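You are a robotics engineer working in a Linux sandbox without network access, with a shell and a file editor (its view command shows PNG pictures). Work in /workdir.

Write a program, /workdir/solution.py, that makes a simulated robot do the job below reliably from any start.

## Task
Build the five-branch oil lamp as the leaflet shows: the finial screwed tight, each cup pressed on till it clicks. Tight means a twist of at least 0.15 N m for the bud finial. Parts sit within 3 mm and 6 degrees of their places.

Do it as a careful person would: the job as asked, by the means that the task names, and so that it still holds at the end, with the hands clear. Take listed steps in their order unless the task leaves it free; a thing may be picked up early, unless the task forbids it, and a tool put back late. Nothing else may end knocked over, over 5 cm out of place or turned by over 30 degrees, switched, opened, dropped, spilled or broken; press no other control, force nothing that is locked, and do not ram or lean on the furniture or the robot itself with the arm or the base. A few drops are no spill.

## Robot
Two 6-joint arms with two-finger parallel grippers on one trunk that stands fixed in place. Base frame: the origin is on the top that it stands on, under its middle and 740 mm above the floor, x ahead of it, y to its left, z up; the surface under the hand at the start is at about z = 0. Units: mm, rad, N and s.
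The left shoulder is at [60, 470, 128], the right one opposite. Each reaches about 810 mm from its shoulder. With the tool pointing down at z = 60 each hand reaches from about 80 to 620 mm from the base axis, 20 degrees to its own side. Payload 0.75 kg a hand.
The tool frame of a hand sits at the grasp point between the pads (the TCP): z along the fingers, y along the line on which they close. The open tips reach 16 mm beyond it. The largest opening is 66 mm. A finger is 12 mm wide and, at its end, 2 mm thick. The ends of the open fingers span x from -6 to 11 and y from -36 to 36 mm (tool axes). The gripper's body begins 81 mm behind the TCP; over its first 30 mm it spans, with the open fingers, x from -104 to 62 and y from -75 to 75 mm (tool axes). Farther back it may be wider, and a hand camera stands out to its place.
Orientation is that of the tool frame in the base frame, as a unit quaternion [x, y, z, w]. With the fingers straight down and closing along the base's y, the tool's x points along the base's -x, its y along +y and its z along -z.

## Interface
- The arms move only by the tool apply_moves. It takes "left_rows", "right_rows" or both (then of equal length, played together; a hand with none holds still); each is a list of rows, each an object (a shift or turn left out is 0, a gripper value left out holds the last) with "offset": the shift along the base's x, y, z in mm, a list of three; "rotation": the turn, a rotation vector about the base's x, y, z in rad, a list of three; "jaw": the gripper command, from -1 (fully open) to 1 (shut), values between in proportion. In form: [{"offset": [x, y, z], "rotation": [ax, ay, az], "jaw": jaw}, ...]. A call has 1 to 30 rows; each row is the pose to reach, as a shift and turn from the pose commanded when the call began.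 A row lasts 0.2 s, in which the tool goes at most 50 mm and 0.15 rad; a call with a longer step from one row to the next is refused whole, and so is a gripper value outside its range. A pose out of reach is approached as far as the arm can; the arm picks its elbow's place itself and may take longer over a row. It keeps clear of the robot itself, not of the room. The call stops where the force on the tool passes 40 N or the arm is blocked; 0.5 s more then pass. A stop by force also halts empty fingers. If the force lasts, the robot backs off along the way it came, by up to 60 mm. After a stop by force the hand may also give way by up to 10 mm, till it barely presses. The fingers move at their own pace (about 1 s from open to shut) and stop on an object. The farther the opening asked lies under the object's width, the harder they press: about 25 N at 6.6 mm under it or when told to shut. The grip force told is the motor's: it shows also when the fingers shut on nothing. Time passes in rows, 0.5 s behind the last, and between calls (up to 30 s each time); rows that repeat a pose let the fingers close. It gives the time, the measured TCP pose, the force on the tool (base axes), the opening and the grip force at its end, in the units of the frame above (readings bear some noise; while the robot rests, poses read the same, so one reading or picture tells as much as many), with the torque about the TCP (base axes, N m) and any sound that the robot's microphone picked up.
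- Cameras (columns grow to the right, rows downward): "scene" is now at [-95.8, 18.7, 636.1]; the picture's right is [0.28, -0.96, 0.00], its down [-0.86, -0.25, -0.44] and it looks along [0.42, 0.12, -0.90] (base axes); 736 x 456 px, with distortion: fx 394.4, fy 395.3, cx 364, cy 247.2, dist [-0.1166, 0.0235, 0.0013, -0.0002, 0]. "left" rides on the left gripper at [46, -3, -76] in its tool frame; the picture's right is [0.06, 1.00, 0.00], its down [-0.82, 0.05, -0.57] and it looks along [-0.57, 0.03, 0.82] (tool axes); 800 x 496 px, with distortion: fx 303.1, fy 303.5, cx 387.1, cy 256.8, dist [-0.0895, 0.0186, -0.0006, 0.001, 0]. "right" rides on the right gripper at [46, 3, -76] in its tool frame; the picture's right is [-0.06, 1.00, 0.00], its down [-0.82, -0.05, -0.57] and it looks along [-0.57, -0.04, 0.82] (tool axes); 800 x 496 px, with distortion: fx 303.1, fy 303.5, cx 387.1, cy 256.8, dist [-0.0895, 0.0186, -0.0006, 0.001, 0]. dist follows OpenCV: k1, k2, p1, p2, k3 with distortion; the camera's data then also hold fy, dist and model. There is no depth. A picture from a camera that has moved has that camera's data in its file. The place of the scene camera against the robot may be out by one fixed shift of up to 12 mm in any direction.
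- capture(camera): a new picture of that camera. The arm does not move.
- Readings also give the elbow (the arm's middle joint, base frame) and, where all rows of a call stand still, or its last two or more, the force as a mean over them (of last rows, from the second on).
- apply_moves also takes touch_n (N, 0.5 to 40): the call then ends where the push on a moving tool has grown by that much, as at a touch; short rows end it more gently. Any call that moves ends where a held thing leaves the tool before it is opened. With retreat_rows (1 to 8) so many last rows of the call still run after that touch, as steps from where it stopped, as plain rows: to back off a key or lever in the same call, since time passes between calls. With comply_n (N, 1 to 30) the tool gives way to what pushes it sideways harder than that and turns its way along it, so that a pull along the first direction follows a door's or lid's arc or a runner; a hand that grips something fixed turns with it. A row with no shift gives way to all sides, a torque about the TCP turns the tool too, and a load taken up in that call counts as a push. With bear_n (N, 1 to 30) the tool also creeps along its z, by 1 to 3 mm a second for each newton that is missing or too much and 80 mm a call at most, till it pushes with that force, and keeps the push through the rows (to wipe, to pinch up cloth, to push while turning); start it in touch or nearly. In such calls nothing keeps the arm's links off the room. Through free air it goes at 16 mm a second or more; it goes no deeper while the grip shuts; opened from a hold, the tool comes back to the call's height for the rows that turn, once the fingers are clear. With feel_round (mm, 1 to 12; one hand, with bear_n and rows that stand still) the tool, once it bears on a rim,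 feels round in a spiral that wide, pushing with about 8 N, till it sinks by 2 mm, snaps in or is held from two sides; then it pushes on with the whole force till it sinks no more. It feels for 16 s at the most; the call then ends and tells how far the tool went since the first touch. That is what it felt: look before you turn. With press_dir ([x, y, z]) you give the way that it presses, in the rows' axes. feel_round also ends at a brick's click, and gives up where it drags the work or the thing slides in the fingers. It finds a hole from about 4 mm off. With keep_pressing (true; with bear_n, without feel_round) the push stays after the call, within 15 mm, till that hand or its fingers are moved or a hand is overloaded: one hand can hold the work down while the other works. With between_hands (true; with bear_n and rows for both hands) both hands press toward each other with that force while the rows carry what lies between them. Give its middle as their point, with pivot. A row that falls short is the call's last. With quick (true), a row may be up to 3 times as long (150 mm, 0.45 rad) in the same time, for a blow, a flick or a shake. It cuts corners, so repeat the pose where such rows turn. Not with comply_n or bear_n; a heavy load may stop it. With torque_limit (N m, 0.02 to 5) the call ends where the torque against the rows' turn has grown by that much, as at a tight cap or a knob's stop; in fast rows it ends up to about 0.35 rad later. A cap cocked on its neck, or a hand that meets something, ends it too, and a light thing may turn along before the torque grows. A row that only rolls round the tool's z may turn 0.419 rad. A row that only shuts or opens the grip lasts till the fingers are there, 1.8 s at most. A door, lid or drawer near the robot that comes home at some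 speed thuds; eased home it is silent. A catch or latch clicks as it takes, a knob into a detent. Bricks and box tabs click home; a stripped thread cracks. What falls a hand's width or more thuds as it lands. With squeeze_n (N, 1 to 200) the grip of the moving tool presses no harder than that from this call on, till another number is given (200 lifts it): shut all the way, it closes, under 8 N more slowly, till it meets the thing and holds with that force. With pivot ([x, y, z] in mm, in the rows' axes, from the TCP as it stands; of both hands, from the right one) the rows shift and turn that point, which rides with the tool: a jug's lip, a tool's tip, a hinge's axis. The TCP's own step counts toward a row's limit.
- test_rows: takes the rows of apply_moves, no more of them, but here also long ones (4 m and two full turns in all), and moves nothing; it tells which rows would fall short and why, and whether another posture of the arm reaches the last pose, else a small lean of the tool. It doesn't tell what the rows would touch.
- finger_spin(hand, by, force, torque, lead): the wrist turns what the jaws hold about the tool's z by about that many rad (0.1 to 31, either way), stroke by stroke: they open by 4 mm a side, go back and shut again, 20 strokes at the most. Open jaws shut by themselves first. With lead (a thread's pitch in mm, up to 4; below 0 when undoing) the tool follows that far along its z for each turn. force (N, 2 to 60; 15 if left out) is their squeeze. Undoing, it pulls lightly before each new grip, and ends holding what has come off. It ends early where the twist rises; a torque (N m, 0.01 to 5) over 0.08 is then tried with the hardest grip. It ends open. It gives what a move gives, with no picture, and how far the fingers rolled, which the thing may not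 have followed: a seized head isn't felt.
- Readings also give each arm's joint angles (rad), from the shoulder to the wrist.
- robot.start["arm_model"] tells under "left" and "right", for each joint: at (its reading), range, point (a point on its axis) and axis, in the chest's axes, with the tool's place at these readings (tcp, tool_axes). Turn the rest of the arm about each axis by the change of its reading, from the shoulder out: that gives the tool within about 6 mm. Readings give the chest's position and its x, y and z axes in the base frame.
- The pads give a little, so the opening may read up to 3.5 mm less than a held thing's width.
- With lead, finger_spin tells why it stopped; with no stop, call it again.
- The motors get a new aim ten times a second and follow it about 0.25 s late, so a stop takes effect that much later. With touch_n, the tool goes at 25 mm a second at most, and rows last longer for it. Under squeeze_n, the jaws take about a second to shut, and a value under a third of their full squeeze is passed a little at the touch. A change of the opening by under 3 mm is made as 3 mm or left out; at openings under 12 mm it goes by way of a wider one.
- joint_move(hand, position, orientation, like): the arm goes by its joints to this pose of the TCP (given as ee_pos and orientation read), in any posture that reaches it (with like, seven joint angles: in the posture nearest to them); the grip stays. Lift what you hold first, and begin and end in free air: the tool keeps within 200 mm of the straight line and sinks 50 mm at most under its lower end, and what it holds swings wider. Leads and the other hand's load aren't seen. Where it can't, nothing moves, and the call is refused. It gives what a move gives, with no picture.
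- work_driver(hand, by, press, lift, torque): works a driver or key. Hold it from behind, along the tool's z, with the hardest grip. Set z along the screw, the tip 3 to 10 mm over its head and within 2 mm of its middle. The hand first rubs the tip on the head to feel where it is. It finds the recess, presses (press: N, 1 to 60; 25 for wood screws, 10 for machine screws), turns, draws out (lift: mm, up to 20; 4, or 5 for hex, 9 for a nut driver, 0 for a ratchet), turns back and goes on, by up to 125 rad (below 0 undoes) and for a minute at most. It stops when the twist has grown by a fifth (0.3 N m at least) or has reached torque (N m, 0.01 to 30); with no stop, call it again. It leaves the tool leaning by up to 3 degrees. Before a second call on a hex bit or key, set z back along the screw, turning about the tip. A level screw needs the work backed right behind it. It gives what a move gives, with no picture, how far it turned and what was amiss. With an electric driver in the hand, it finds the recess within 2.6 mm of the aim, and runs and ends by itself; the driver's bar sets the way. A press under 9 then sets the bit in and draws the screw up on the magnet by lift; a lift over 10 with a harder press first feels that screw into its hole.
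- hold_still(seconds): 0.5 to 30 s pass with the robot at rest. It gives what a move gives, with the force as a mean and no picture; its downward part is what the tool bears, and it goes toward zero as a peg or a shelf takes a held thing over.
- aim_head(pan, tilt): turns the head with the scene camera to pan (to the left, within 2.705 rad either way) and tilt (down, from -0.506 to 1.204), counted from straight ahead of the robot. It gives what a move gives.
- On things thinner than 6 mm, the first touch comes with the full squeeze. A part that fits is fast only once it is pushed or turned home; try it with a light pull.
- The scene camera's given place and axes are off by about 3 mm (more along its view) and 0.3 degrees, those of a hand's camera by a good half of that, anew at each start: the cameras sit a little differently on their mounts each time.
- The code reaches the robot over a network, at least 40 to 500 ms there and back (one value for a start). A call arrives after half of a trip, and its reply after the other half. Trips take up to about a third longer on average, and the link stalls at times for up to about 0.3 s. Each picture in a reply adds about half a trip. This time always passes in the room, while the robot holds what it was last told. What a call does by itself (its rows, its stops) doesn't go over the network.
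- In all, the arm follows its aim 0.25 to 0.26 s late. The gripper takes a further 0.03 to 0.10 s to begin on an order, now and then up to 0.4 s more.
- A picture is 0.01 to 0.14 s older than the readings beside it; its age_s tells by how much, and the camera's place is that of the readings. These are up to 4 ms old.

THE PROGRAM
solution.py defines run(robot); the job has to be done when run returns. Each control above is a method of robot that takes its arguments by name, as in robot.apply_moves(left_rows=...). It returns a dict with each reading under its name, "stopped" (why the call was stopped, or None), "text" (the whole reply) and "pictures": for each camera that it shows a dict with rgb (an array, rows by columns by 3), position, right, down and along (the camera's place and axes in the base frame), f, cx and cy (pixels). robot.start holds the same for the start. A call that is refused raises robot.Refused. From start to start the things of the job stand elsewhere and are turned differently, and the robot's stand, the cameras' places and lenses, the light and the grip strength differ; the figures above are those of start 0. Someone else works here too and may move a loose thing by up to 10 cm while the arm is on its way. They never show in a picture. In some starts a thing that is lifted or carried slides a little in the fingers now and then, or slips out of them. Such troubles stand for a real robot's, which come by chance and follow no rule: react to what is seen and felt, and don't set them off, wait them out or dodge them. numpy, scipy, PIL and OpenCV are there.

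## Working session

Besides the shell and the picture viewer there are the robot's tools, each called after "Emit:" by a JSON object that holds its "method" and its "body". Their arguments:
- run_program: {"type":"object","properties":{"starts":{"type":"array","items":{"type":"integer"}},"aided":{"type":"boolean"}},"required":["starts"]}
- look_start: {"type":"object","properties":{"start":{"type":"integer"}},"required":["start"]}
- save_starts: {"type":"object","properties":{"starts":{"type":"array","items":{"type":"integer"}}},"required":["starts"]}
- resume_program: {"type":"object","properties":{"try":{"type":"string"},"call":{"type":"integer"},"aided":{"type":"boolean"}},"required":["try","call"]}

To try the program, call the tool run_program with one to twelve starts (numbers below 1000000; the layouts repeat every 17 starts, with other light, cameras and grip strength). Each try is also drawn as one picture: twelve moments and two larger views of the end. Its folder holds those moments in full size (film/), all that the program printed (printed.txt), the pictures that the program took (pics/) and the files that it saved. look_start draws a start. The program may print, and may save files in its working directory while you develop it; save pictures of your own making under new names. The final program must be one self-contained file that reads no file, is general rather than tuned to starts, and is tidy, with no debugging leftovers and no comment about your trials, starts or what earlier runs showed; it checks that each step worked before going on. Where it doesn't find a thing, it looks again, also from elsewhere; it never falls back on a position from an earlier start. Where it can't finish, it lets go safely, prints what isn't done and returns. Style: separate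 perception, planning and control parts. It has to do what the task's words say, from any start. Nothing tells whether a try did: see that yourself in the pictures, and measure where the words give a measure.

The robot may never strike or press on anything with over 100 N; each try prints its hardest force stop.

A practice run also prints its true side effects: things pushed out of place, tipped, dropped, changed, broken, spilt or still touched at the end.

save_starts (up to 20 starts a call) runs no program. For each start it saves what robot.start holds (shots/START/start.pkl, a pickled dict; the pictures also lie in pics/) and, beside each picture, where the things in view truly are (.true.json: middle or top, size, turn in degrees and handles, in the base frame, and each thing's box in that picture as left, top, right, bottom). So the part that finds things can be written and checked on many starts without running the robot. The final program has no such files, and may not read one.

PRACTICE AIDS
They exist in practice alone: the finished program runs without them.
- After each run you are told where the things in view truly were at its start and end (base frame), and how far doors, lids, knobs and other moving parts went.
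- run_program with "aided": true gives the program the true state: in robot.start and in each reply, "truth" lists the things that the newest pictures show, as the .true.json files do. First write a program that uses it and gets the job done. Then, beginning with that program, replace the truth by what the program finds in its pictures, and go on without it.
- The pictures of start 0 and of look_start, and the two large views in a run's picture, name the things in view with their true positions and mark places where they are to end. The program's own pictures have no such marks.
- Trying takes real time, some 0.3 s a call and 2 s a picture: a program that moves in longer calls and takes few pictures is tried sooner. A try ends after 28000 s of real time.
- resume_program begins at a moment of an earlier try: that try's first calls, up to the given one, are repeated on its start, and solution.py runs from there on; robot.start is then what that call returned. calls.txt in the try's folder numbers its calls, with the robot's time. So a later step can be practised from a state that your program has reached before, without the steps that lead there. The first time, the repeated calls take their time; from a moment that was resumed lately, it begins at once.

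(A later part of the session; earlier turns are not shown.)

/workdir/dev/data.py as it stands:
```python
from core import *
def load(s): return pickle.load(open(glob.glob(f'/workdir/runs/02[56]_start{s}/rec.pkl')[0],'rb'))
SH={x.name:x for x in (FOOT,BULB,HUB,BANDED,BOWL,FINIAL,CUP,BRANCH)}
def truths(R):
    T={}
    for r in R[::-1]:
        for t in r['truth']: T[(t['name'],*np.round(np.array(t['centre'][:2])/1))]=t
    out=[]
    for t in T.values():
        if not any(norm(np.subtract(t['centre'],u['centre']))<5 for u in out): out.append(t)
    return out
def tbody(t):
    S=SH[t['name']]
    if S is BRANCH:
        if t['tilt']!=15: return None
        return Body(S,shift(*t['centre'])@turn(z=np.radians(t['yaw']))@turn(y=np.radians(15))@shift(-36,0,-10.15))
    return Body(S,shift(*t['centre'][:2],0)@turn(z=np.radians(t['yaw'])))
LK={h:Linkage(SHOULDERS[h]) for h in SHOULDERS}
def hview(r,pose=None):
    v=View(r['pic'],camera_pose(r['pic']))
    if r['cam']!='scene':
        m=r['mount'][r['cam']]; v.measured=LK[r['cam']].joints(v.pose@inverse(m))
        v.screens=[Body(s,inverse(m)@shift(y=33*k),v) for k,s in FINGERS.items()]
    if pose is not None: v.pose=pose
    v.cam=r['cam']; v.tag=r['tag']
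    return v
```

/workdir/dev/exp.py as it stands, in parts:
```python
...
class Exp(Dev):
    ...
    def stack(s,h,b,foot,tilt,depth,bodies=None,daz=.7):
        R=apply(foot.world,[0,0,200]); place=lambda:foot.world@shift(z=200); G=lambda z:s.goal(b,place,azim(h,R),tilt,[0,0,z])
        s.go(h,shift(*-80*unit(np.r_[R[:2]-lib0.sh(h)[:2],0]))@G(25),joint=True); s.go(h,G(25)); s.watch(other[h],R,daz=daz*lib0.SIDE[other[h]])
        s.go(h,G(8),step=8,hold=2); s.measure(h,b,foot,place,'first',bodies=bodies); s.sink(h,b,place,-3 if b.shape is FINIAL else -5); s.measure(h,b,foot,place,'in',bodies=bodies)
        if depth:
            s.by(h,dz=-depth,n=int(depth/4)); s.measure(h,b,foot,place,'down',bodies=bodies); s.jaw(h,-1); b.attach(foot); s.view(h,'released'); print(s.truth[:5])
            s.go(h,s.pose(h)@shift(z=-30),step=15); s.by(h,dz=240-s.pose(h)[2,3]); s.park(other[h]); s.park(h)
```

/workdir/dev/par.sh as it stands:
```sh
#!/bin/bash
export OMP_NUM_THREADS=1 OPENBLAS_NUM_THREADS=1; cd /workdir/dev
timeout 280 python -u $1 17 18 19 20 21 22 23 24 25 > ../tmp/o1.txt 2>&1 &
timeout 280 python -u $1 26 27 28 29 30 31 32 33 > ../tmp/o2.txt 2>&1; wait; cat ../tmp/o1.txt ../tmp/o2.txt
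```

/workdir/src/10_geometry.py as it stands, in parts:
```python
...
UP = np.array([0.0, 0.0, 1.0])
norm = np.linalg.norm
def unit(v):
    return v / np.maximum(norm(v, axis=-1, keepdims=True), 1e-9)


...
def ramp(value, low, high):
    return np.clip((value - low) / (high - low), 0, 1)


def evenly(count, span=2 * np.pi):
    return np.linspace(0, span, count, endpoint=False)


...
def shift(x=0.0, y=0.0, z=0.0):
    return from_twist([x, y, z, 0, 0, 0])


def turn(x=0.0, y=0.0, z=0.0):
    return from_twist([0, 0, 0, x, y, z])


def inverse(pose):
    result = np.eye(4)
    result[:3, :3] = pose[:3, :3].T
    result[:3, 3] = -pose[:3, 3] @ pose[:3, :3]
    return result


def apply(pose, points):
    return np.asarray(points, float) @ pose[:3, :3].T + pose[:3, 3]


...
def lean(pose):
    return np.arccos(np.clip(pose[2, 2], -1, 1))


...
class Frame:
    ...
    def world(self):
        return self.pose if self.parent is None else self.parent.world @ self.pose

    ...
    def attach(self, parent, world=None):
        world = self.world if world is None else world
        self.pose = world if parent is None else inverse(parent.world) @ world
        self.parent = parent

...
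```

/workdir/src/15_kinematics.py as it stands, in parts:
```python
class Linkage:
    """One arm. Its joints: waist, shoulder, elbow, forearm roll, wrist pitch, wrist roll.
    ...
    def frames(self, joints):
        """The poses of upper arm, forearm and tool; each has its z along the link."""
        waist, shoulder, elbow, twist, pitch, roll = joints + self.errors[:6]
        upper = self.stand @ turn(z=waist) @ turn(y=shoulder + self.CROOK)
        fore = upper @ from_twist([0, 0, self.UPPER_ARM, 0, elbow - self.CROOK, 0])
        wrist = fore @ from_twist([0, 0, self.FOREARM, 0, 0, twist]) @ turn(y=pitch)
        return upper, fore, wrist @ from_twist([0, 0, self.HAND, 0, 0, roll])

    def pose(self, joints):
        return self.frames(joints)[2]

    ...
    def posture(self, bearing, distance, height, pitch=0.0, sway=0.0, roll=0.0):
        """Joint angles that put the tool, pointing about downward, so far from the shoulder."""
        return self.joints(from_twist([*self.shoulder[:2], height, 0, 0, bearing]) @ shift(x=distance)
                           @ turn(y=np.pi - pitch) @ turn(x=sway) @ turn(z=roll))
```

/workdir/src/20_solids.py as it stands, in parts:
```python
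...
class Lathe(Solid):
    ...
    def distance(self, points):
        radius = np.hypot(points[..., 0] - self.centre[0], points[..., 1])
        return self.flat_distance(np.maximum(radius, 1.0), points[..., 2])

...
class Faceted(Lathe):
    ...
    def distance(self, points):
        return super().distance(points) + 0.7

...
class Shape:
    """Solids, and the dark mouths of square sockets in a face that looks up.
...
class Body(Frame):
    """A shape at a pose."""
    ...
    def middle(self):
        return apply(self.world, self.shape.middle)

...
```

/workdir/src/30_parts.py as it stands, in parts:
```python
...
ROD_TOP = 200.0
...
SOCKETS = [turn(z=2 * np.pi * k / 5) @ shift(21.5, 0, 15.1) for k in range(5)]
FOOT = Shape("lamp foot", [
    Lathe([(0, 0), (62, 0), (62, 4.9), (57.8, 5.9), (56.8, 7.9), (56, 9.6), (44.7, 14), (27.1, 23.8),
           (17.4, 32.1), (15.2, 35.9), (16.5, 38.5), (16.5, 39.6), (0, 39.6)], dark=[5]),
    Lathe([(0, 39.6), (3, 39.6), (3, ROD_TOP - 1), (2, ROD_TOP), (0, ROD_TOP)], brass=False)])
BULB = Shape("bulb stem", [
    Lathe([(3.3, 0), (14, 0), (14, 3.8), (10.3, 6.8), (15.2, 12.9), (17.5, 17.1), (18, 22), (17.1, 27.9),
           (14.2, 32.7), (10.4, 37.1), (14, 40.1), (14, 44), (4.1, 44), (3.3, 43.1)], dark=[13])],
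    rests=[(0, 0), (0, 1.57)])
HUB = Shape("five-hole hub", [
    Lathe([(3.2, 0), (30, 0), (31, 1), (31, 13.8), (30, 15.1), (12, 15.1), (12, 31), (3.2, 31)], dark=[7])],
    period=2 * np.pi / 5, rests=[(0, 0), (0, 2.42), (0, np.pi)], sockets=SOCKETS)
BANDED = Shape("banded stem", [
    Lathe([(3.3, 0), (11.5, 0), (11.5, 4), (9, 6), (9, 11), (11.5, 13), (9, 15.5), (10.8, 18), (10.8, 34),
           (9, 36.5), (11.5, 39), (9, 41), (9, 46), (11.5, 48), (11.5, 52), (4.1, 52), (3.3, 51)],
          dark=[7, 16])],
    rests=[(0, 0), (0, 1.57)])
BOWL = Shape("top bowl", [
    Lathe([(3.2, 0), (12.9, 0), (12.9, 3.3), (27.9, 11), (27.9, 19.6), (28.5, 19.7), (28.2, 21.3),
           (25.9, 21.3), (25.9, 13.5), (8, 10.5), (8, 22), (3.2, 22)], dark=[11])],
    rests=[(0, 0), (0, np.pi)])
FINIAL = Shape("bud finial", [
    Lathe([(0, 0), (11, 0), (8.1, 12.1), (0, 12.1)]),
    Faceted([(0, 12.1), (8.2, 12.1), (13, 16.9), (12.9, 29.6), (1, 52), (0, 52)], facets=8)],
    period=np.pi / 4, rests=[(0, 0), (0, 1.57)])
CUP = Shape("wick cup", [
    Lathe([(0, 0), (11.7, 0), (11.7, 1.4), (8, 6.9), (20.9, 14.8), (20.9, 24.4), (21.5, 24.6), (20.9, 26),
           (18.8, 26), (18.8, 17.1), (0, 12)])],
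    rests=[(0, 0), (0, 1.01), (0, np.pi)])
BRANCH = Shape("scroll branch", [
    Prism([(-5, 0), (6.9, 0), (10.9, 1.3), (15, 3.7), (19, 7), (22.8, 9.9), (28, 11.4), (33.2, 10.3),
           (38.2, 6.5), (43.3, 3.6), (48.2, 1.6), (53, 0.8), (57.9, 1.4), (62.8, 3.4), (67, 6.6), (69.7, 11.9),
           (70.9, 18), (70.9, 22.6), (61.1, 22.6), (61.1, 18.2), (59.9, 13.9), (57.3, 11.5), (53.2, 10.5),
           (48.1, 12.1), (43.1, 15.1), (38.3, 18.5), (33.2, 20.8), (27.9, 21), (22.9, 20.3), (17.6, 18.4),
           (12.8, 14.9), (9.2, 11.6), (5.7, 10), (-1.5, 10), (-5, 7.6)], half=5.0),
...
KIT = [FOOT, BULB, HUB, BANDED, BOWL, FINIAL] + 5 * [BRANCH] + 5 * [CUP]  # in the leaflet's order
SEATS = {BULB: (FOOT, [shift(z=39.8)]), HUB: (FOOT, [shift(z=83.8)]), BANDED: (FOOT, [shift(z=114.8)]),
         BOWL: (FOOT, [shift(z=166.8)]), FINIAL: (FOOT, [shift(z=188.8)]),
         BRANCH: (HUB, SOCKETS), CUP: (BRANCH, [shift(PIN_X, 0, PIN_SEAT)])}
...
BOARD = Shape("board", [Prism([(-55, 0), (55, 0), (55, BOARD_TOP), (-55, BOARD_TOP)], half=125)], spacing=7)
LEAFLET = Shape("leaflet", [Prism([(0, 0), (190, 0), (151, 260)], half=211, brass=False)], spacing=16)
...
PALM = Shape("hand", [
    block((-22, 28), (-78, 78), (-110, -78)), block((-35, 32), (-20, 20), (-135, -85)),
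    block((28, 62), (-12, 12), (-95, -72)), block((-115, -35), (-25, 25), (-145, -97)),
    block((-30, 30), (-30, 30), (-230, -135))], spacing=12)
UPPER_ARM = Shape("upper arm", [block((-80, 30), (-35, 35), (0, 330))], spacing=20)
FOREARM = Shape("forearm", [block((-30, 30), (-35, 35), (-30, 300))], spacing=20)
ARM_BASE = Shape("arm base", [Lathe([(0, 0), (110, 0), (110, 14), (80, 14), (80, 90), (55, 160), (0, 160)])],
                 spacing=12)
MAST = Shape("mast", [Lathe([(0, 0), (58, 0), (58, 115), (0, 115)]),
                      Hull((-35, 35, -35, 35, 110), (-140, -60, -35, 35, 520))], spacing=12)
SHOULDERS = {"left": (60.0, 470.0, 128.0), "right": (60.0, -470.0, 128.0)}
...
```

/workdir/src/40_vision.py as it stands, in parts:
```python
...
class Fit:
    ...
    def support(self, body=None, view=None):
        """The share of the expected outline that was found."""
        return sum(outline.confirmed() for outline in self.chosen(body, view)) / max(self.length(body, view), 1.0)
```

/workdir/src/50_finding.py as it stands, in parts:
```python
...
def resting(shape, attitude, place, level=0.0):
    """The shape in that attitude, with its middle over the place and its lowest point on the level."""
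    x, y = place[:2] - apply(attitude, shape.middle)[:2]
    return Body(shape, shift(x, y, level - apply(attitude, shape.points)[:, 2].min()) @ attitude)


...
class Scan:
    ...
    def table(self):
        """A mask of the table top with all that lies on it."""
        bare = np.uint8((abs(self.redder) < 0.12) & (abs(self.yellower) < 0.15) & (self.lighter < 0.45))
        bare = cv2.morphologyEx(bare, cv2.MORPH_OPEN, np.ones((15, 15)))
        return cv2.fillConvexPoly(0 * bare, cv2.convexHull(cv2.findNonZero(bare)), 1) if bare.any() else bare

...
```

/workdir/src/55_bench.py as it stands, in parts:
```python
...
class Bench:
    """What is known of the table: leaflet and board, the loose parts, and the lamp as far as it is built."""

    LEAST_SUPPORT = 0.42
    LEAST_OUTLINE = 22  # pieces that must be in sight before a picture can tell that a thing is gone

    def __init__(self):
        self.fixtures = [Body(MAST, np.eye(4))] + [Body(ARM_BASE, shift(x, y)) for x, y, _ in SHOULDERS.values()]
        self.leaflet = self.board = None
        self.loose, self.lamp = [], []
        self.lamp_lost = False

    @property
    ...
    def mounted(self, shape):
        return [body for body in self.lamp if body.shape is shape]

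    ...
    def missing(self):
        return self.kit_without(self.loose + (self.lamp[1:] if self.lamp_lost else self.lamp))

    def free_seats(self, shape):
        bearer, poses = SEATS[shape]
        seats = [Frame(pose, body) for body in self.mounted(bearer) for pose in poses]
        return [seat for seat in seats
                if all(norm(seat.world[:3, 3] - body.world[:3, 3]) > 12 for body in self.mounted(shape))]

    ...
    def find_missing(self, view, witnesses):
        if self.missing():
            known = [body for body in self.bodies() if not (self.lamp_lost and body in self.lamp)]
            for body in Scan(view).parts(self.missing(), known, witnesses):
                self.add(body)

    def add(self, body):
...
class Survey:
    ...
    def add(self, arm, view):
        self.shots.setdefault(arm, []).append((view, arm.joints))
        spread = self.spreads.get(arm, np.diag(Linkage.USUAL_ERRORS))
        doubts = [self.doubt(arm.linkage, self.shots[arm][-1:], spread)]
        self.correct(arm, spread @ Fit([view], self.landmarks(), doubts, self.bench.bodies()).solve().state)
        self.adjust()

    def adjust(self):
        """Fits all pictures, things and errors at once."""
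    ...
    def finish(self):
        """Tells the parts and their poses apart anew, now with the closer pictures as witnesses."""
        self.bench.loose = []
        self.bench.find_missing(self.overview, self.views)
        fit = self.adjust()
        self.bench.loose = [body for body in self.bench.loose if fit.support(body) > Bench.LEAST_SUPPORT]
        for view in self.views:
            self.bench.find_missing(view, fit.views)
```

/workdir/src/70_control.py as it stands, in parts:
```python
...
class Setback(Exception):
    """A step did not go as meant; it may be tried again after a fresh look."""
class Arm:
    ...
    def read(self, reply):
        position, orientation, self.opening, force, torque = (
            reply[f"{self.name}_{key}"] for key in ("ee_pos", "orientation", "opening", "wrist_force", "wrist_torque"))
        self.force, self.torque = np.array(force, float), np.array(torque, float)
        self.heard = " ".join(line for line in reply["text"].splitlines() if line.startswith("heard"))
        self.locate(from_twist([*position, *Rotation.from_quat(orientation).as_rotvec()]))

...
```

```bash
cd /workdir; python - <<'E'
p='/workdir/src/55_bench.py'; s=open(p).read()
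i=s.index('        self.bench.loose = []\n        self.bench.find_missing')
s=s[:i]+'''        self.bench.loose, views = [], [self.overview] + self.views
        for view in views:
            if self.bench.missing():
                self.bench.find_missing(view, views)
                fit = self.adjust()
                self.bench.loose = [body for body in self.bench.loose if fit.support(body) > Bench.GOOD_SUPPORT]
'''
s=s.replace("    LEAST_SUPPORT = 0.42\n","    LEAST_SUPPORT, GOOD_SUPPORT = 0.42, 0.55\n")
open(p,'w').write(s)
E
cd dev; OMP_NUM_THREADS=1 ORDER=bdcfgh python t_survey.py 21; cd ..
cat > src/60_grips.py <<'E'
# ======================================================================================
# Planning, part 1: the ways to hold each part
# ======================================================================================


class Grip:
    """The tool's pose in a part's frame, and the price of using it to carry and to mount the part."""

    PAD = np.array([2.5, 0.0, 10.0])  # the middle of the pads in the tool frame

    def __init__(self, pose, width, price=0.0, mounting=np.inf):
        self.pose, self.width, self.price, self.mounting = pose, width, price, mounting
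        self.opening = min(width + 22, OPEN)


def pinch(place, pitch):
    """The tool over a place, closing along its y, with the fingers leaning toward its x."""
    return place @ turn(y=np.pi - pitch) @ shift(*-Grip.PAD)


def round_grips(height, width, steepest, flattest, spins=(0.0,)):
    return [Grip(pinch(shift(z=height) @ turn(z=spin), pitch), width, 0.3 * abs(pitch - 0.3),
                 abs(pitch - 0.45) if steepest <= pitch <= flattest else np.inf)
            for pitch in (-0.75, -0.5, -0.25, 0, 0.15, 0.3, 0.45, 0.6, 0.75, 0.9) for spin in spins]


def branch_grips():
    grips = []
    for facing, flip in ((1, np.eye(4)), (-1, turn(z=np.pi))):
        for x, z in ((16, 10.8), (22, 14.5), (28, 16), (34, 15), (45, 9), (56, 8)):
            for outward in (-0.9, -0.7, -0.5, -0.25, 0, 0.2, 0.3, 0.4, 0.5, 0.6, 0.7):
                grips.append(Grip(pinch(shift(x, 0, z) @ flip, -facing * outward), 10, 0.005 * abs(x - 34),
                                  0.03 * (x - 16) if x < 40 and outward > 0.1 else np.inf))
        for pitch in np.linspace(-0.9, 0.9, 13):
            grips.append(Grip(pinch(shift(PIN_X, 0, 26) @ turn(z=np.pi / 2) @ flip, pitch), 22, 1.0))
        for x, z, slope in ((14, 9.5, -0.66), (28, 16.2, 0), (41, 10.8, 0.58), (53, 5.7, 0)):
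            for side in (-1, 1):
                flank = shift(x, 0, z) @ turn(y=slope) @ turn(x=side * np.pi / 2) @ shift(z=3) @ flip
                grips += [Grip(pinch(flank, pitch), 10, 1 + abs(pitch) + 0.02 * abs(x - 41))
                          for pitch in (-0.4, 0, 0.4)]
    return grips


GRIPS = {
    FOOT: [Grip(pinch(shift(z=38), pitch), 32, abs(pitch - 0.9)) for pitch in (-0.75, 0.8, 0.9, 1.0)],
    BULB: round_grips(41.5, 28, 0, 0.9),
    HUB: round_grips(26, 24, 0, 0.9, evenly(6, HUB.period)),
    BANDED: round_grips(42, 23, 0, 0.9),
    BOWL: round_grips(16, 56, 0, 0.9),
    FINIAL: round_grips(22, 24, 1, 0, [np.pi / 8])
    + [Grip(shift(z=29) @ turn(z=np.pi / 8) @ turn(y=np.pi), 24, mounting=0)],
    BRANCH: branch_grips(),
    CUP: round_grips(19, 42, 0, 0.75)}


def spins(shape):
    """The turns about its axis that leave a shape as it is."""
    return np.array([turn(z=angle) for angle in evenly(round(2 * np.pi / shape.period) if shape.period else 24)])
E
cat > src/65_planning.py <<'E'
# ======================================================================================
# Planning, part 2: free ways for an arm, and how a part gets to its seat
# ======================================================================================


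def arm_bodies(linkage, joints, opening):
    upper, fore, tool = linkage.frames(joints)
    return [Body(UPPER_ARM, upper), Body(FOREARM, fore), Body(PALM, tool)] + [
        Body(shape, tool @ shift(y=side * opening / 2)) for side, shape in FINGERS.items()]


def strain(linkage, joints):
    """How ill postures suit fine work; endless where the arm can't take them."""
    leeway = linkage.leeway(joints)
    price = (2.5 * ramp(joints[..., 2], 1.25, 0.56) ** 2 + 0.5 * joints[..., 3] ** 2 + ramp(joints[..., 4], 0.7, 0.25)
             + 0.1 * abs(joints[..., 5]) + ramp(leeway, 0.2, 0))
    return np.where(leeway > 0.02, price, np.inf)


class Room:
    """What one arm has to keep clear of."""

    FAR = 30.0
    ARM_SLACK = 5.0  # the arm and the hand's body keep this much farther off than the fingers

    def __init__(self, linkage, bodies, sides):
        self.linkage, self.sides = linkage, sides
        self.clouds = [body.points for body in bodies]
        self.boxes = np.array([[cloud.min(0), cloud.max(0)] for cloud in self.clouds])
        self.own_base = np.array([body.distance(linkage.shoulder) < 0 for body in bodies])

    def gap(self, body):
        shape, points = body.shape, body.points
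        low, high = points.min(0), points.max(0)
        near = ((self.boxes[:, 0] < high + self.FAR) & (self.boxes[:, 1] > low - self.FAR)).all(1)
        gap = min(self.FAR, low[2] + 1.5, low[1] - self.sides[0], self.sides[1] - high[1])
        back = inverse(body.world)
        for k in np.flatnonzero(near & ~(self.own_base & (shape is UPPER_ARM))):
            points = apply(back, self.clouds[k])
            points = points[((points > shape.low - self.FAR) & (points < shape.high + self.FAR)).all(1)]
            gap = shape.distance(points).min(initial=gap)
        return gap

    def clearance(self, joints, opening, held=None):
        """The least gap round the arm and what it holds (a body posed in the tool frame)."""
        bodies = arm_bodies(self.linkage, joints, opening)
        bodies += [Body(held.shape, bodies[2].pose @ held.pose)] if held else []
        return min(self.gap(body) - self.ARM_SLACK * (k < 3) for k, body in enumerate(bodies))

    def allows(self, tool, opening, held=None, margin=2.5):
        joints = self.linkage.joints(tool)
        return self.linkage.leeway(joints) > 0 and self.clearance(joints, opening, held) > margin

    def free_way(self, tool, direction, most, opening, held=None, margin=2.5):
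        """How far, up to the most, the tool can go straight in a direction."""
        ways = np.linspace(0, most, int(np.ceil(most / 10)) + 1)
        for reached, way in zip(ways, ways[1:]):
            if not self.allows(shift(*way * direction) @ tool, opening, held, margin):
                return reached
        return most

    def swing_is_free(self, start, goal, opening, held, margin):
        """The margin is asked for in mid-swing; near an end that has less it tapers off."""
        probes = np.array([apply(self.linkage.pose(joints), PALM.points[::40]) for joints in (start, goal)])
        length = 1.2 * norm(probes[1] - probes[0], axis=1).max() + 120 * abs(goal - start)[3:].sum() + 1
        ends = 0.75 * np.array([self.clearance(joints, opening, held) for joints in (start, goal)]) - 1.5
        way = 5.0
        while way < length:
            joints = start + (goal - start) * way / length
            needed = min(margin, ends[0] + 0.12 * way, ends[1] + 0.12 * (length - way))
            gap = self.clearance(joints, opening, held)
            if gap < needed or self.linkage.leeway(joints) < -0.15:
                return False
            way += gap - needed + 8
        return True


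class Move:
    """One arm takes a part with a grip and puts it in a pose: on a seat of the lamp, or on the table."""

    def __init__(self, arm, part, grip, spin, pose, seat):
        self.arm, self.part, self.grip, self.spin, self.pose, self.seat = arm, part, grip, spin, pose, seat


class Planner:
    APPROACH, LIFT, HOVER = 70.0, 50.0, 22.0
    SWING_MARGIN = 18.0
    REGRIP = 3.0  # the price of setting a part down and taking it anew

    def __init__(self, bench, arms):
        self.bench, self.arms = bench, arms

    def room(self, arm, without=(), extra=()):
        bodies = [body for body in self.bench.bodies() if body not in without] + list(extra)
        for other in self.arms:
            bodies += arm_bodies(other.linkage, other.joints, other.opening) if other is not arm else []
        across = [body.middle[1] for body in self.bench.loose]
        return Room(arm.linkage, bodies, (min(across + [-370]) - 250, max(across + [370]) + 250))

    def route(self, arm, goal, opening):
        """Joint angles to swing through, one after the other, to get to the goal."""
        linkage, room, nodes = arm.linkage, self.room(arm), [arm.joints, goal]
        for joints in (arm.joints, goal):
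            tool = linkage.pose(joints)
            inward = unit((linkage.shoulder - tool[:3, 3]) * [1, 1, 0])
            for step in (50 * UP, 110 * UP, 180 * UP, 80 * inward + 15 * UP, 160 * inward + 30 * UP,
                         -80 * tool[:3, 2], 80 * tool[:3, 0], -80 * tool[:3, 0]):
                nodes.append(linkage.joints(shift(*step) @ tool))
            nodes += [linkage.posture(joints[0], distance, 310, roll=joints[5]) for distance in (230, 350)]
        nodes = np.array(nodes[:2] + [joints for joints in nodes[2:] if linkage.leeway(joints) > 0
                                      and room.clearance(joints, opening, arm.held) > self.SWING_MARGIN])
        lengths = norm((nodes[:, None] - nodes) * [2, 2, 2, 1, 1, 1], axis=2) + 0.5
        while True:
            totals, before = dijkstra(lengths, indices=1, return_predecessors=True)
            if np.isinf(totals[0]):
                raise Setback("there is no free way for the arm")
            path = [0]
            while path[-1] != 1:
                path.append(before[path[-1]])
            blocked = next(((a, b) for a, b in zip(path, path[1:])
                            if not room.swing_is_free(nodes[a], nodes[b], opening, arm.held, self.SWING_MARGIN)), None)
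            if blocked is None:
                return nodes[path[1:]]
            lengths[blocked] = lengths[blocked[::-1]] = np.inf

    def tightness(self, room, shape, pose, grip, rise):
        """The price of the lack of room for gripping a part in a pose, lifting it, and drawing back open."""
        tool, held = pose @ grip.pose, Body(shape, inverse(grip.pose))
        back = 30 if pose[2, 3] > 150 else self.APPROACH
        stations = [(tool @ shift(z=-way), grip.opening, None) for way in np.linspace(0, back, 4)]
        stations += [(shift(z=way) @ tool, grip.width, held if way > 0.6 * rise else None)
                     for way in np.linspace(0, rise, 4)]
        least = np.inf
        for station, opening, load in stations:
            joints = room.linkage.joints(station)
            least = min(least, room.clearance(joints, opening, load) if room.linkage.leeway(joints) > 0 else 0)
            if least < 2.5:
                return np.inf
        return 1.5 * ramp(least, 9, 2.5)

    def free_places(self, part, keep_clear):
        """Places on the table with room all round for the part."""
        places = np.c_[np.mgrid[100:521:60, -420:421:60].reshape(2, -1).T, np.full(120, 10)]
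        others = [body for body in self.bench.bodies() + keep_clear if body is not part]
        cloud = np.concatenate([body.points[::3] for body in others])
        gaps = np.array([norm((cloud - place)[:, :2], axis=1).min() for place in places]) - part.shape.radius
        return places[gaps > 18], 0.6 * ramp(gaps[gaps > 18], 60, 18)

    def resting_poses(self, part, keep_clear):
        """Poses in which the part could be left on the table, and a price for each."""
        shape = part.shape
        present = max(shape.rests, key=lambda rest: rest[2, :3] @ part.world[2, :3] if shape is BRANCH
                      else -abs(lean(rest) - lean(part.world)))
        places, prices = self.free_places(part, keep_clear)
        attitudes = [turn(z=yaw) @ rest for rest in shape.rests if rest is present or rest is shape.rests[0]
                     for yaw in (evenly(12) if lean(rest) > 0.1 else evenly(3, shape.period) if shape is HUB else [0])]
        poses = [resting(shape, attitude, np.zeros(2)).pose for attitude in attitudes]
        return [shift(x, y) @ pose for x, y, _ in places for pose in poses], np.repeat(prices, len(poses))

    def next_move(self, part, goals, keep_clear):
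        """The first move of the easiest way to bring the part to one of the goals: (seat, pose, rise, price)."""
        price, move = Chain(self, part, goals, [], []).easiest()
        if price > self.REGRIP + 1.5:
            price, move = Chain(self, part, goals, *self.resting_poses(part, keep_clear)).easiest()
        return move


class Chain:
    """Searches for a chain of moves. Its stations are the part's pose now, the goals, and rests on the table.

    Holds are first rated by the arm's posture alone; the room round one is checked once it is needed.
    """

    MOST_MOVES, MOST_CHECKS = 4, 2500

    def __init__(self, planner, part, goals, rests, prices):
        self.planner, self.part, self.goals = planner, part, goals
        self.spins, self.rooms = spins(part.shape), {arm: planner.room(arm, [part]) for arm in planner.arms}
        self.holds = [(arm, grip) for arm in planner.arms for grip in GRIPS[part.shape]]
        self.poses = np.array([part.world] + [goal[1] for goal in goals] + rests)
        self.ends = slice(1, len(goals) + 1)
        self.stays = np.r_[np.full(len(goals) + 1, np.inf), np.add(prices, planner.REGRIP)]
        self.prices = np.stack([
            np.float32(strain(arm.linkage, arm.linkage.joints(self.poses[:, None] @ (self.spins @ grip.pose)))
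                       + grip.price / 2) for arm, grip in self.holds], 1)
        for station, goal in enumerate(goals, 1):
            self.prices[station] += [[grip.mounting if goal[0] else 0] for _, grip in self.holds]
        self.least, self.checked = self.prices.min(2), set()

    def settled(self, station, hold):
        """Whether the best spin for a hold at a station has its full price; if not, it gets it now."""
        key = station, hold, self.prices[station, hold].argmin()
        if key in self.checked:
            return True
        self.checked.add(key)
        arm, grip = self.holds[hold]
        rise = self.goals[station - 1][2] if 0 < station <= len(self.goals) else Planner.LIFT
        self.prices[key] += self.planner.tightness(
            self.rooms[arm], self.part.shape, self.poses[station] @ self.spins[key[2]], grip, rise)
        self.least[station, hold] = self.prices[station, hold].min()
        return False

    def cheapest(self):
        """The price and the moves (station, hold, next station) of the chain that seems cheapest."""
        onward = np.full(len(self.poses), np.inf, np.float32)
        onward[self.ends] = [goal[3] for goal in self.goals]
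        for _ in range(self.MOST_MOVES - 1):
            holding = (self.least + onward[:, None]).min(0)
            onward = np.minimum(onward, (self.least + holding).min(1) + self.stays, dtype=np.float32)
        holding, station, moves = (self.least + onward[:, None]).min(0), 0, []
        price = (self.least[0] + holding).min()
        while np.isfinite(price) and not 0 < station <= len(self.goals):
            hold = (self.least[station] + holding).argmin()
            moves.append((station, hold, (self.least[:, hold] + onward).argmin()))
            station = moves[-1][2]
        return price, moves

    def easiest(self):
        while len(self.checked) < self.MOST_CHECKS:
            price, moves = self.cheapest()
            if not moves:
                break
            fresh = [self.settled(station, hold) for begin, hold, end in moves for station in (begin, end)]
            total = sum(self.least[begin, hold] + self.least[end, hold] for begin, hold, end in moves) \
                + sum(self.stays[move[0]] for move in moves[1:]) + self.goals[moves[-1][2] - 1][3]
            if all(fresh) or total < price + 0.02 * len(self.checked) and all(
                    [self.settled(station, hold) for begin, hold, end in moves for station in (begin, end)]):
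                _, hold, end = moves[0]
                first, last = (self.spins[self.prices[station, hold].argmin()] for station in (0, end))
                seat = self.goals[end - 1][0] if len(moves) == 1 else None
                self.moves = moves
                return total, Move(self.holds[hold][0], self.part, self.holds[hold][1], first,
                                   self.poses[end] @ last, seat)
        return np.inf, None
E
```

```text
21 16 t 12+15 minview 0.80 scale 0.9999 rot 0.14 (0.7+0.3j) rms 0.52 [('scroll branch', 8.0, 83, 'scroll branch', 2, 0, 83, 0.8)]
```

```bash
cd /workdir; python - <<'E'
p='/workdir/src/65_planning.py'; s=open(p).read()
i=s.index('class Move:'); j=s.index('class Planner:')
s=s[:i]+'''# A pose for a part, the shift from there into free air, a price, and the lamp's seat if it is one.
Station = namedtuple("Station", "pose lead price seat", defaults=(50 * UP, 0.0, None))
# An arm takes a part, regarded as turned by the spin, with a grip and brings it to a station.
Move = namedtuple("Move", "arm part spin grip station")


'''+s[j:]
s=s.replace("    APPROACH, LIFT, HOVER = 70.0, 50.0, 22.0\n","")
s=s.replace('''def arm_bodies(''','''APPROACH = 70.0  # how far before a part the open hand stops to look at it


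def arm_bodies(''').replace("======\n\n\nAPPROACH","======\n\nAPPROACH")
i=s.index('    def tightness(self')
s=s[:i]+'''    def finished_lamp(self):
        """Bodies for the branches and cups that are yet to come; without a hub, for every way it may be turned."""
        hubs = [hub.world for hub in self.bench.mounted(HUB)] or [
            self.bench.foot.world @ SEATS[HUB][1][0] @ turn(z=yaw) for yaw in evenly(3, HUB.period)]
        return [Body(shape, hub @ socket @ pose) for hub in hubs for socket in SOCKETS
                for shape, pose in ((BRANCH, np.eye(4)), (CUP, SEATS[CUP][1][0]))]

    def rests(self, part, keep_clear=()):
        """Stations on the table with room all round: in the part's usual rest, and lying as it does now."""
        shape = part.shape
        others = [body for body in self.bench.bodies() + self.finished_lamp() + list(keep_clear) if body is not part]
        cloud = np.concatenate([body.points[::3, :2] for body in others])
        places = np.mgrid[100:501:50, -400:401:50].reshape(2, -1).T
        gaps = [norm(cloud - place, axis=1).min() - shape.radius for place in places]
        present = min(shape.rests, key=lambda rest: norm(rest[2, :3] - part.world[2, :3]) if shape is BRANCH
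                      else abs(lean(rest) - lean(part.world)))
        poses = [resting(shape, turn(z=yaw) @ rest, np.zeros(2)).pose
                 for rest in shape.rests if rest is present or rest is shape.rests[0]
                 for yaw in (evenly(12) if lean(rest) > 0.1 else evenly(3, shape.period) if shape.period else [0])]
        return [Station(shift(*place) @ pose, price=0.6 * ramp(gap, 60, 15))
                for place, gap in zip(places, gaps) if gap > 15 for pose in poses]

    def ease(self, shape, poses):
        """For each arm and each of the poses, the least strain of mounting the shape there."""
        grips = np.concatenate([spins(shape) @ grip.pose for grip in GRIPS[shape] if np.isfinite(grip.mounting)])
        return np.array([strain(arm.linkage, arm.linkage.joints(np.array(poses)[:, None] @ grips)).min(1)
                         for arm in self.arms])

    def hub_price(self, pose):
        """How hard the sockets of a hub in this pose are to reach, above all for the arm near the branches."""
        places = [body.middle for body in self.bench.loose if body.shape is BRANCH] or [pose[:3, 3]]
        far = [[2 * np.mean(norm(places - arm.linkage.shoulder, axis=1) > 560)] for arm in self.arms]
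        return np.minimum((self.ease(BRANCH, pose @ shift(z=40) @ SOCKETS) + far).min(0), 20).sum()

    def goals(self, shape):
        """The stations at which a part can be mounted."""
        seats = self.bench.free_seats(shape)
        if shape is BRANCH:
            return [Station(seat.world, seat.world[:3, :3] @ [24, 0, 42], seat=seat) for seat in seats]
        if shape in (FINIAL, CUP):
            return [Station(seat.world, (23 if shape is FINIAL else 30) * UP, seat=seat) for seat in seats]
        turns = [turn(z=yaw) for yaw in evenly(12 if shape is HUB else 1, shape.period)]
        return [Station(self.bench.foot.world @ shift(z=ROD_TOP - 8) @ yaw, 30 * UP,
                        self.hub_price(seats[0].world @ yaw) if shape is HUB else 0, seats[0]) for yaw in turns]

    def next_move(self, part):
        """The first move of the easiest way to mount the part, or None."""
        goals = self.goals(part.shape)
        price, move = Chain(self, part, goals).easiest()
        if price > min(goal.price for goal in goals) + Chain.REGRIP + 1:
            price, move = Chain(self, part, goals, self.rests(part)).easiest()
        return move

    def move_aside(self, part, keep_clear=(), obstacles=()):
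        return Chain(self, part, self.rests(part, keep_clear), obstacles=obstacles).easiest()[1]

    def place_for_load(self, arm):
        """A station on the table for what the arm holds, just as it holds it."""
        shape, room, grip = arm.held.shape, self.room(arm), Grip(inverse(arm.held.pose), arm.opening)
        stations = [rest._replace(pose=rest.pose @ spin) for rest in self.rests(arm.held) for spin in spins(shape)]
        prices = strain(arm.linkage, arm.linkage.joints(np.array([station.pose for station in stations]) @ grip.pose))
        prices += [station.price + norm(station.pose[:3, 3] - arm.pose[:3, 3]) / 400 for station in stations]
        return next((stations[k] for k in np.argsort(prices)[:400]
                     if np.isfinite(room.tightness(shape, grip, stations[k]))), None)

    def better_stand(self):
        """The least shift of the foot after which a hand reaches upright over the rod, and the parts in its way."""
        foot, options = self.bench.foot, []
        steps = np.c_[np.mgrid[-150:151:10, -150:151:10].reshape(2, -1).T, np.zeros(31 * 31)]
        strains = self.ease(FINIAL, [shift(*step) @ foot.world @ shift(z=ROD_TOP + 16) for step in steps]).min(0)
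        if np.isfinite(strains[len(steps) // 2]):
            return None, []
        clouds = {body: body.points[::3, :2] - foot.world[:2, 3] for body in self.bench.bodies() if body is not foot}
        for step, price in zip(steps[np.isfinite(strains)], strains[np.isfinite(strains)]):
            blocking = [body for body, cloud in clouds.items()
                        if norm(cloud - np.outer([0.5, 1], step[:2])[:, None], axis=2).min() < FOOT.high[0] + 12]
            if all(body in self.bench.loose for body in blocking):
                options.append((price + 0.03 * norm(step) + len(blocking), step, blocking))
        return min(options, key=lambda option: option[0], default=(0, None, []))[1:]


class Chain:
    """Searches for moves that bring a part from where it lies, by way of rests if need be, to a goal.

    Holds are first rated by the arm's posture alone; the room round one is checked once it is needed.
    """

    REGRIP = 3.0  # the price of setting a part down and taking it anew
    UNCHECKED = 0.5
    MOST_MOVES, MOST_CHECKS = 4, 1500

    def __init__(self, planner, part, goals, rests=(), obstacles=()):
        self.part, self.spins = part, spins(part.shape)
        self.rooms = {arm: planner.room(arm, [part], obstacles) for arm in planner.arms}
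        self.holds = [(arm, grip) for arm in planner.arms for grip in GRIPS[part.shape]]
        self.stations = [Station(part.world), *goals, *rests]
        self.endings = np.float32([np.inf] + [goal.price for goal in goals] + [np.inf] * len(rests))
        self.stays = np.float32([np.inf] * (1 + len(goals)) + [rest.price + self.REGRIP for rest in rests])
        poses = np.array([station.pose for station in self.stations])[:, None] @ self.spins
        mounts = np.array([[station.seat is not None] for station in self.stations])
        self.prices = np.stack([np.float32(self.first_prices(arm, grip, poses) + np.where(mounts, grip.mounting, 0))
                                for arm, grip in self.holds], 1)
        self.least, self.checked = self.prices.min(2), set()

    def first_prices(self, arm, grip, poses):
        tools = poses @ grip.pose
        lowest = (tools[..., 2, :3] @ PALM_CORNERS.T).min(-1) + tools[..., 2, 3]
        prices = strain(arm.linkage, arm.linkage.joints(tools)) + grip.price / 2 + self.UNCHECKED
        return np.where(lowest > Room.ARM_SLACK + 1.5, prices, np.inf)

    def cheapest(self):
        """The price of the chain that seems cheapest, and its gripping and releasing: (station, hold, spin)."""
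        onward = self.endings
        for _ in range(self.MOST_MOVES - 1):
            holding = (self.least + onward[:, None]).min(0)
            onward = np.minimum(onward, (self.least + holding).min(1) + self.stays)
        holding, station, events = (self.least + onward[:, None]).min(0), 0, []
        price = (self.least[0] + holding).min()
        while np.isfinite(price) and np.isinf(self.endings[station]):
            hold = (self.least[station] + holding).argmin()
            for station in (station, (self.least[:, hold] + onward).argmin()):
                events.append((station, hold, self.prices[station, hold].argmin()))
        return price, events

    def turned(self, station, spin):
        return self.stations[station]._replace(pose=self.stations[station].pose @ self.spins[spin])

    def easiest(self):
        """The price of the easiest chain, and its first move."""
        while len(self.checked) < self.MOST_CHECKS:
            price, events = self.cheapest()
            if not events:
                break
            if self.checked.issuperset(events):
                (_, hold, first_spin), (station, _, spin) = events[:2]
                arm, grip = self.holds[hold]
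                return price, Move(arm, self.part, self.spins[first_spin], grip, self.turned(station, spin))
            for station, hold, spin in set(events) - self.checked:
                arm, grip = self.holds[hold]
                tightness = self.rooms[arm].tightness(self.part.shape, grip, self.turned(station, spin))
                self.prices[station, hold, spin] += tightness - self.UNCHECKED
                self.least[station, hold] = self.prices[station, hold].min()
            self.checked.update(events)
        return np.inf, None
'''
s=s.replace("    REGRIP = 3.0  # the price of setting a part down and taking it anew\n\n    def __init__(self, bench","\n    def __init__(self, bench")
s=s.replace('''    def swing_is_free(''','''    def tightness(self, shape, grip, station):
        """The price of the lack of room for the hand to come and go at a station, open and with the part."""
        tool, held = station.pose @ grip.pose, Body(shape, inverse(grip.pose))
        back = APPROACH if station.seat is None else norm(station.lead)
        least = np.inf
        for share in np.linspace(0, 1, 4):
            for pose, opening, load in ((tool @ shift(z=-share * back), grip.opening, None),
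                                        (shift(*share * station.lead) @ tool, grip.width, share == 1 and held)):
                joints = self.linkage.joints(pose)
                least = min(least, self.clearance(joints, opening, load) if self.linkage.leeway(joints) > 0 else 0)
                if least < 2.5:
                    return np.inf
        return 1.5 * ramp(least, 9, 2.5)

    def swing_is_free(''')
open(p,'w').write(s)
p='/workdir/src/10_geometry.py'; s=open(p).read()
s="from collections import namedtuple\n\n"+s; open(p,'w').write(s)
p='/workdir/src/30_parts.py'; s=open(p).read()
s=s.replace('UPPER_ARM = Shape(','PALM_CORNERS = PALM.points[ConvexHull(PALM.points).vertices]\nUPPER_ARM = Shape('); open(p,'w').write(s)
E
cat > dev/t_plan.py <<'E'
from data import *
cv2.setNumThreads(1)
SHAPES=[FOOT,BULB,HUB,BANDED,BOWL,FINIAL,CUP,BRANCH,BOARD,LEAFLET,MAST,ARM_BASE]
class A:
    def __init__(s,h,e): s.name=h; s.linkage=Linkage(SHOULDERS[h],errors=e); s.park=s.joints=s.linkage.posture(0,250,290); s.opening=66; s.held=None
def setup(s):
    d=pickle.load(open(f'/workdir/tmp/svbdcfgh{s}.pkl','rb')); B=Bench(); bs=[Body(SHAPES[k],p) for k,p in d['bodies']]; B.leaflet,B.board=bs[:2]; B.loose=bs[2:-1]; B.lamp=bs[-1:]
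    arms=[A(h,e) for h,e in d['errors'].items()]; return B,arms,Planner(B,arms)
def do(m):
    a=m.arm; T=m.part.world@m.spin@m.grip.pose; n=[]
    def go(q,o):
        try: n.append(len(P.route(a,q,o)))
        except Setback: n.append('X')
    go(a.linkage.joints(T@shift(z=-70)),m.grip.opening); B.loose.remove(m.part); a.held=Body(m.part.shape,inverse(m.grip.pose)); a.joints=a.linkage.joints(shift(z=50)@T)
    U=m.station.pose@m.grip.pose; go(a.linkage.joints(shift(*m.station.lead)@U),m.grip.width); a.held=None
    m.part.pose=m.station.pose.copy()
    if m.station.seat: m.part.pose[:3,3]=m.station.seat.world[:3,3]; m.part.attach(m.station.seat); B.lamp.append(m.part)
    else: B.loose.append(m.part)
    a.joints=a.linkage.joints(U@shift(z=-P.room(a,[m.part]).free_way(U,-U[:3,2],70,m.grip.opening))); go(a.park,66 if m.part.shape is FINIAL else m.grip.opening); a.joints=a.park
    g=m.grip.pose; print(' %s%s:%s'%(m.part.shape.name.split()[-1][:3] if m.part.shape not in(BULB,BANDED) else m.part.shape.name[:3],'' if m.station.seat else '~',a.name[0])+('%.0f,%.1f%s'%(apply(g,Grip.PAD)[0],np.pi-lean(g),'io'[int(g[0,0]>0)]) if m.part.shape is BRANCH else '%.1f'%(np.pi-lean(g)))+'/'+''.join(map(str,n)),end='')
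if __name__=='__main__':
  for s in map(int,sys.argv[1:]):
    t0=time.process_time(); B,arms,P=setup(s); print(s-17,end=':')
    step,bl=P.better_stand()
    if step is not None:
        print(' slide',step[:2],end='')
        for b in bl: do(P.move_aside(b,[Body(FOOT,shift(*step)@B.foot.world)]))
        B.foot.pose=shift(*step)@B.foot.pose
    for k,sh in enumerate(KIT[1:]):
        if k==5:
            for b in list(B.loose):
                if norm((b.middle-B.foot.middle)[:2])<170 and not P.move_aside(b,obstacles=P.finished_lamp()): print(' aside',end=''); do(P.move_aside(b))
        for i in range(5):
            part=min([b for b in B.loose if b.shape is sh],key=lambda b:norm(b.middle-B.foot.middle)) if i==0 else m.part
            m=P.next_move(part)
            if not m: print(' FAIL',sh.name,part.middle,end=''); B.loose.remove(part); break
            do(m)
            if m.station.seat: break
    print(' t%.0f'%(time.process_time()-t0))
E
dev/par.sh t_plan.py
```

```text
0: bul:l0.5/121 hub:l0.5/121 ban:r0.5/121 bow:r0.3/121 fin~:l0.2/131 fin:r0.0/222 aside cup~:r0.3/111 bra~:r34,0.2o/221 bra:r16,0.5o/111 bra:l22,0.5o/121 bra:l16,0.5i/121 bra:l16,0.5i/132 bra~:l28,0.5o/1X1 bra:r16,0.5o/241 cup:r0.5/221 cup:r0.3/121 cup:r0.5/121 cup:r0.5/122 cup:r0.8/121 t10
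1: slide [-30.  30.] bul:l0.3/121 hub:l0.3/121 ban:l0.6/121 bow:l0.5/221 fin~:r0.0/121 fin:l0.0/221 bra:l28,0.4o/121 bra:l28,0.4i/212 bra:l34,0.4i/111 bra~:l16,0.2i/132 bra:r16,0.6o/221 FAIL scroll branch [340.29 639.49  13.98] cup:r0.5/121 cup:l0.3/331 cup:r0.5/111 cup:l0.8/231Traceback (most recent call last):
  File "/workdir/dev/t_plan.py", line 35, in <module>
    m=P.next_move(part)
  File "/workdir/src/65_planning.py", line 188, in next_move
    if price > min(goal.price for goal in goals) + Chain.REGRIP + 1:
               ~~~^^^^^^^^^^^^^^^^^^^^^^^^^^^^^^
ValueError: min() iterable argument is empty
9: bul:r0.6/111 hub:r0.3/121 ban:r0.5/121 bow:r0.3/121 fin:r0.0/121 bra:r28,0.4i/121 bra~:l66,0.1o/111 bra:l16,0.5o/121 bra~:l34,0.5i/122 bra:r28,0.4o/131 FAIL scroll branch [249.39 282.04   7.59] bra~:l34,0.2i/111 bra:r28,0.4o/121 cup:r0.5/231 cup:r0.3/121 cup:r0.5/122 cup:r0.5/1X1Traceback (most recent call last):
  File "/workdir/dev/t_plan.py", line 35, in <module>
    m=P.next_move(part)
  File "/workdir/src/65_planning.py", line 188, in next_move
    if price > min(goal.price for goal in goals) + Chain.REGRIP + 1:
               ~~~^^^^^^^^^^^^^^^^^^^^^^^^^^^^^^
ValueError: min() iterable argument is empty
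```

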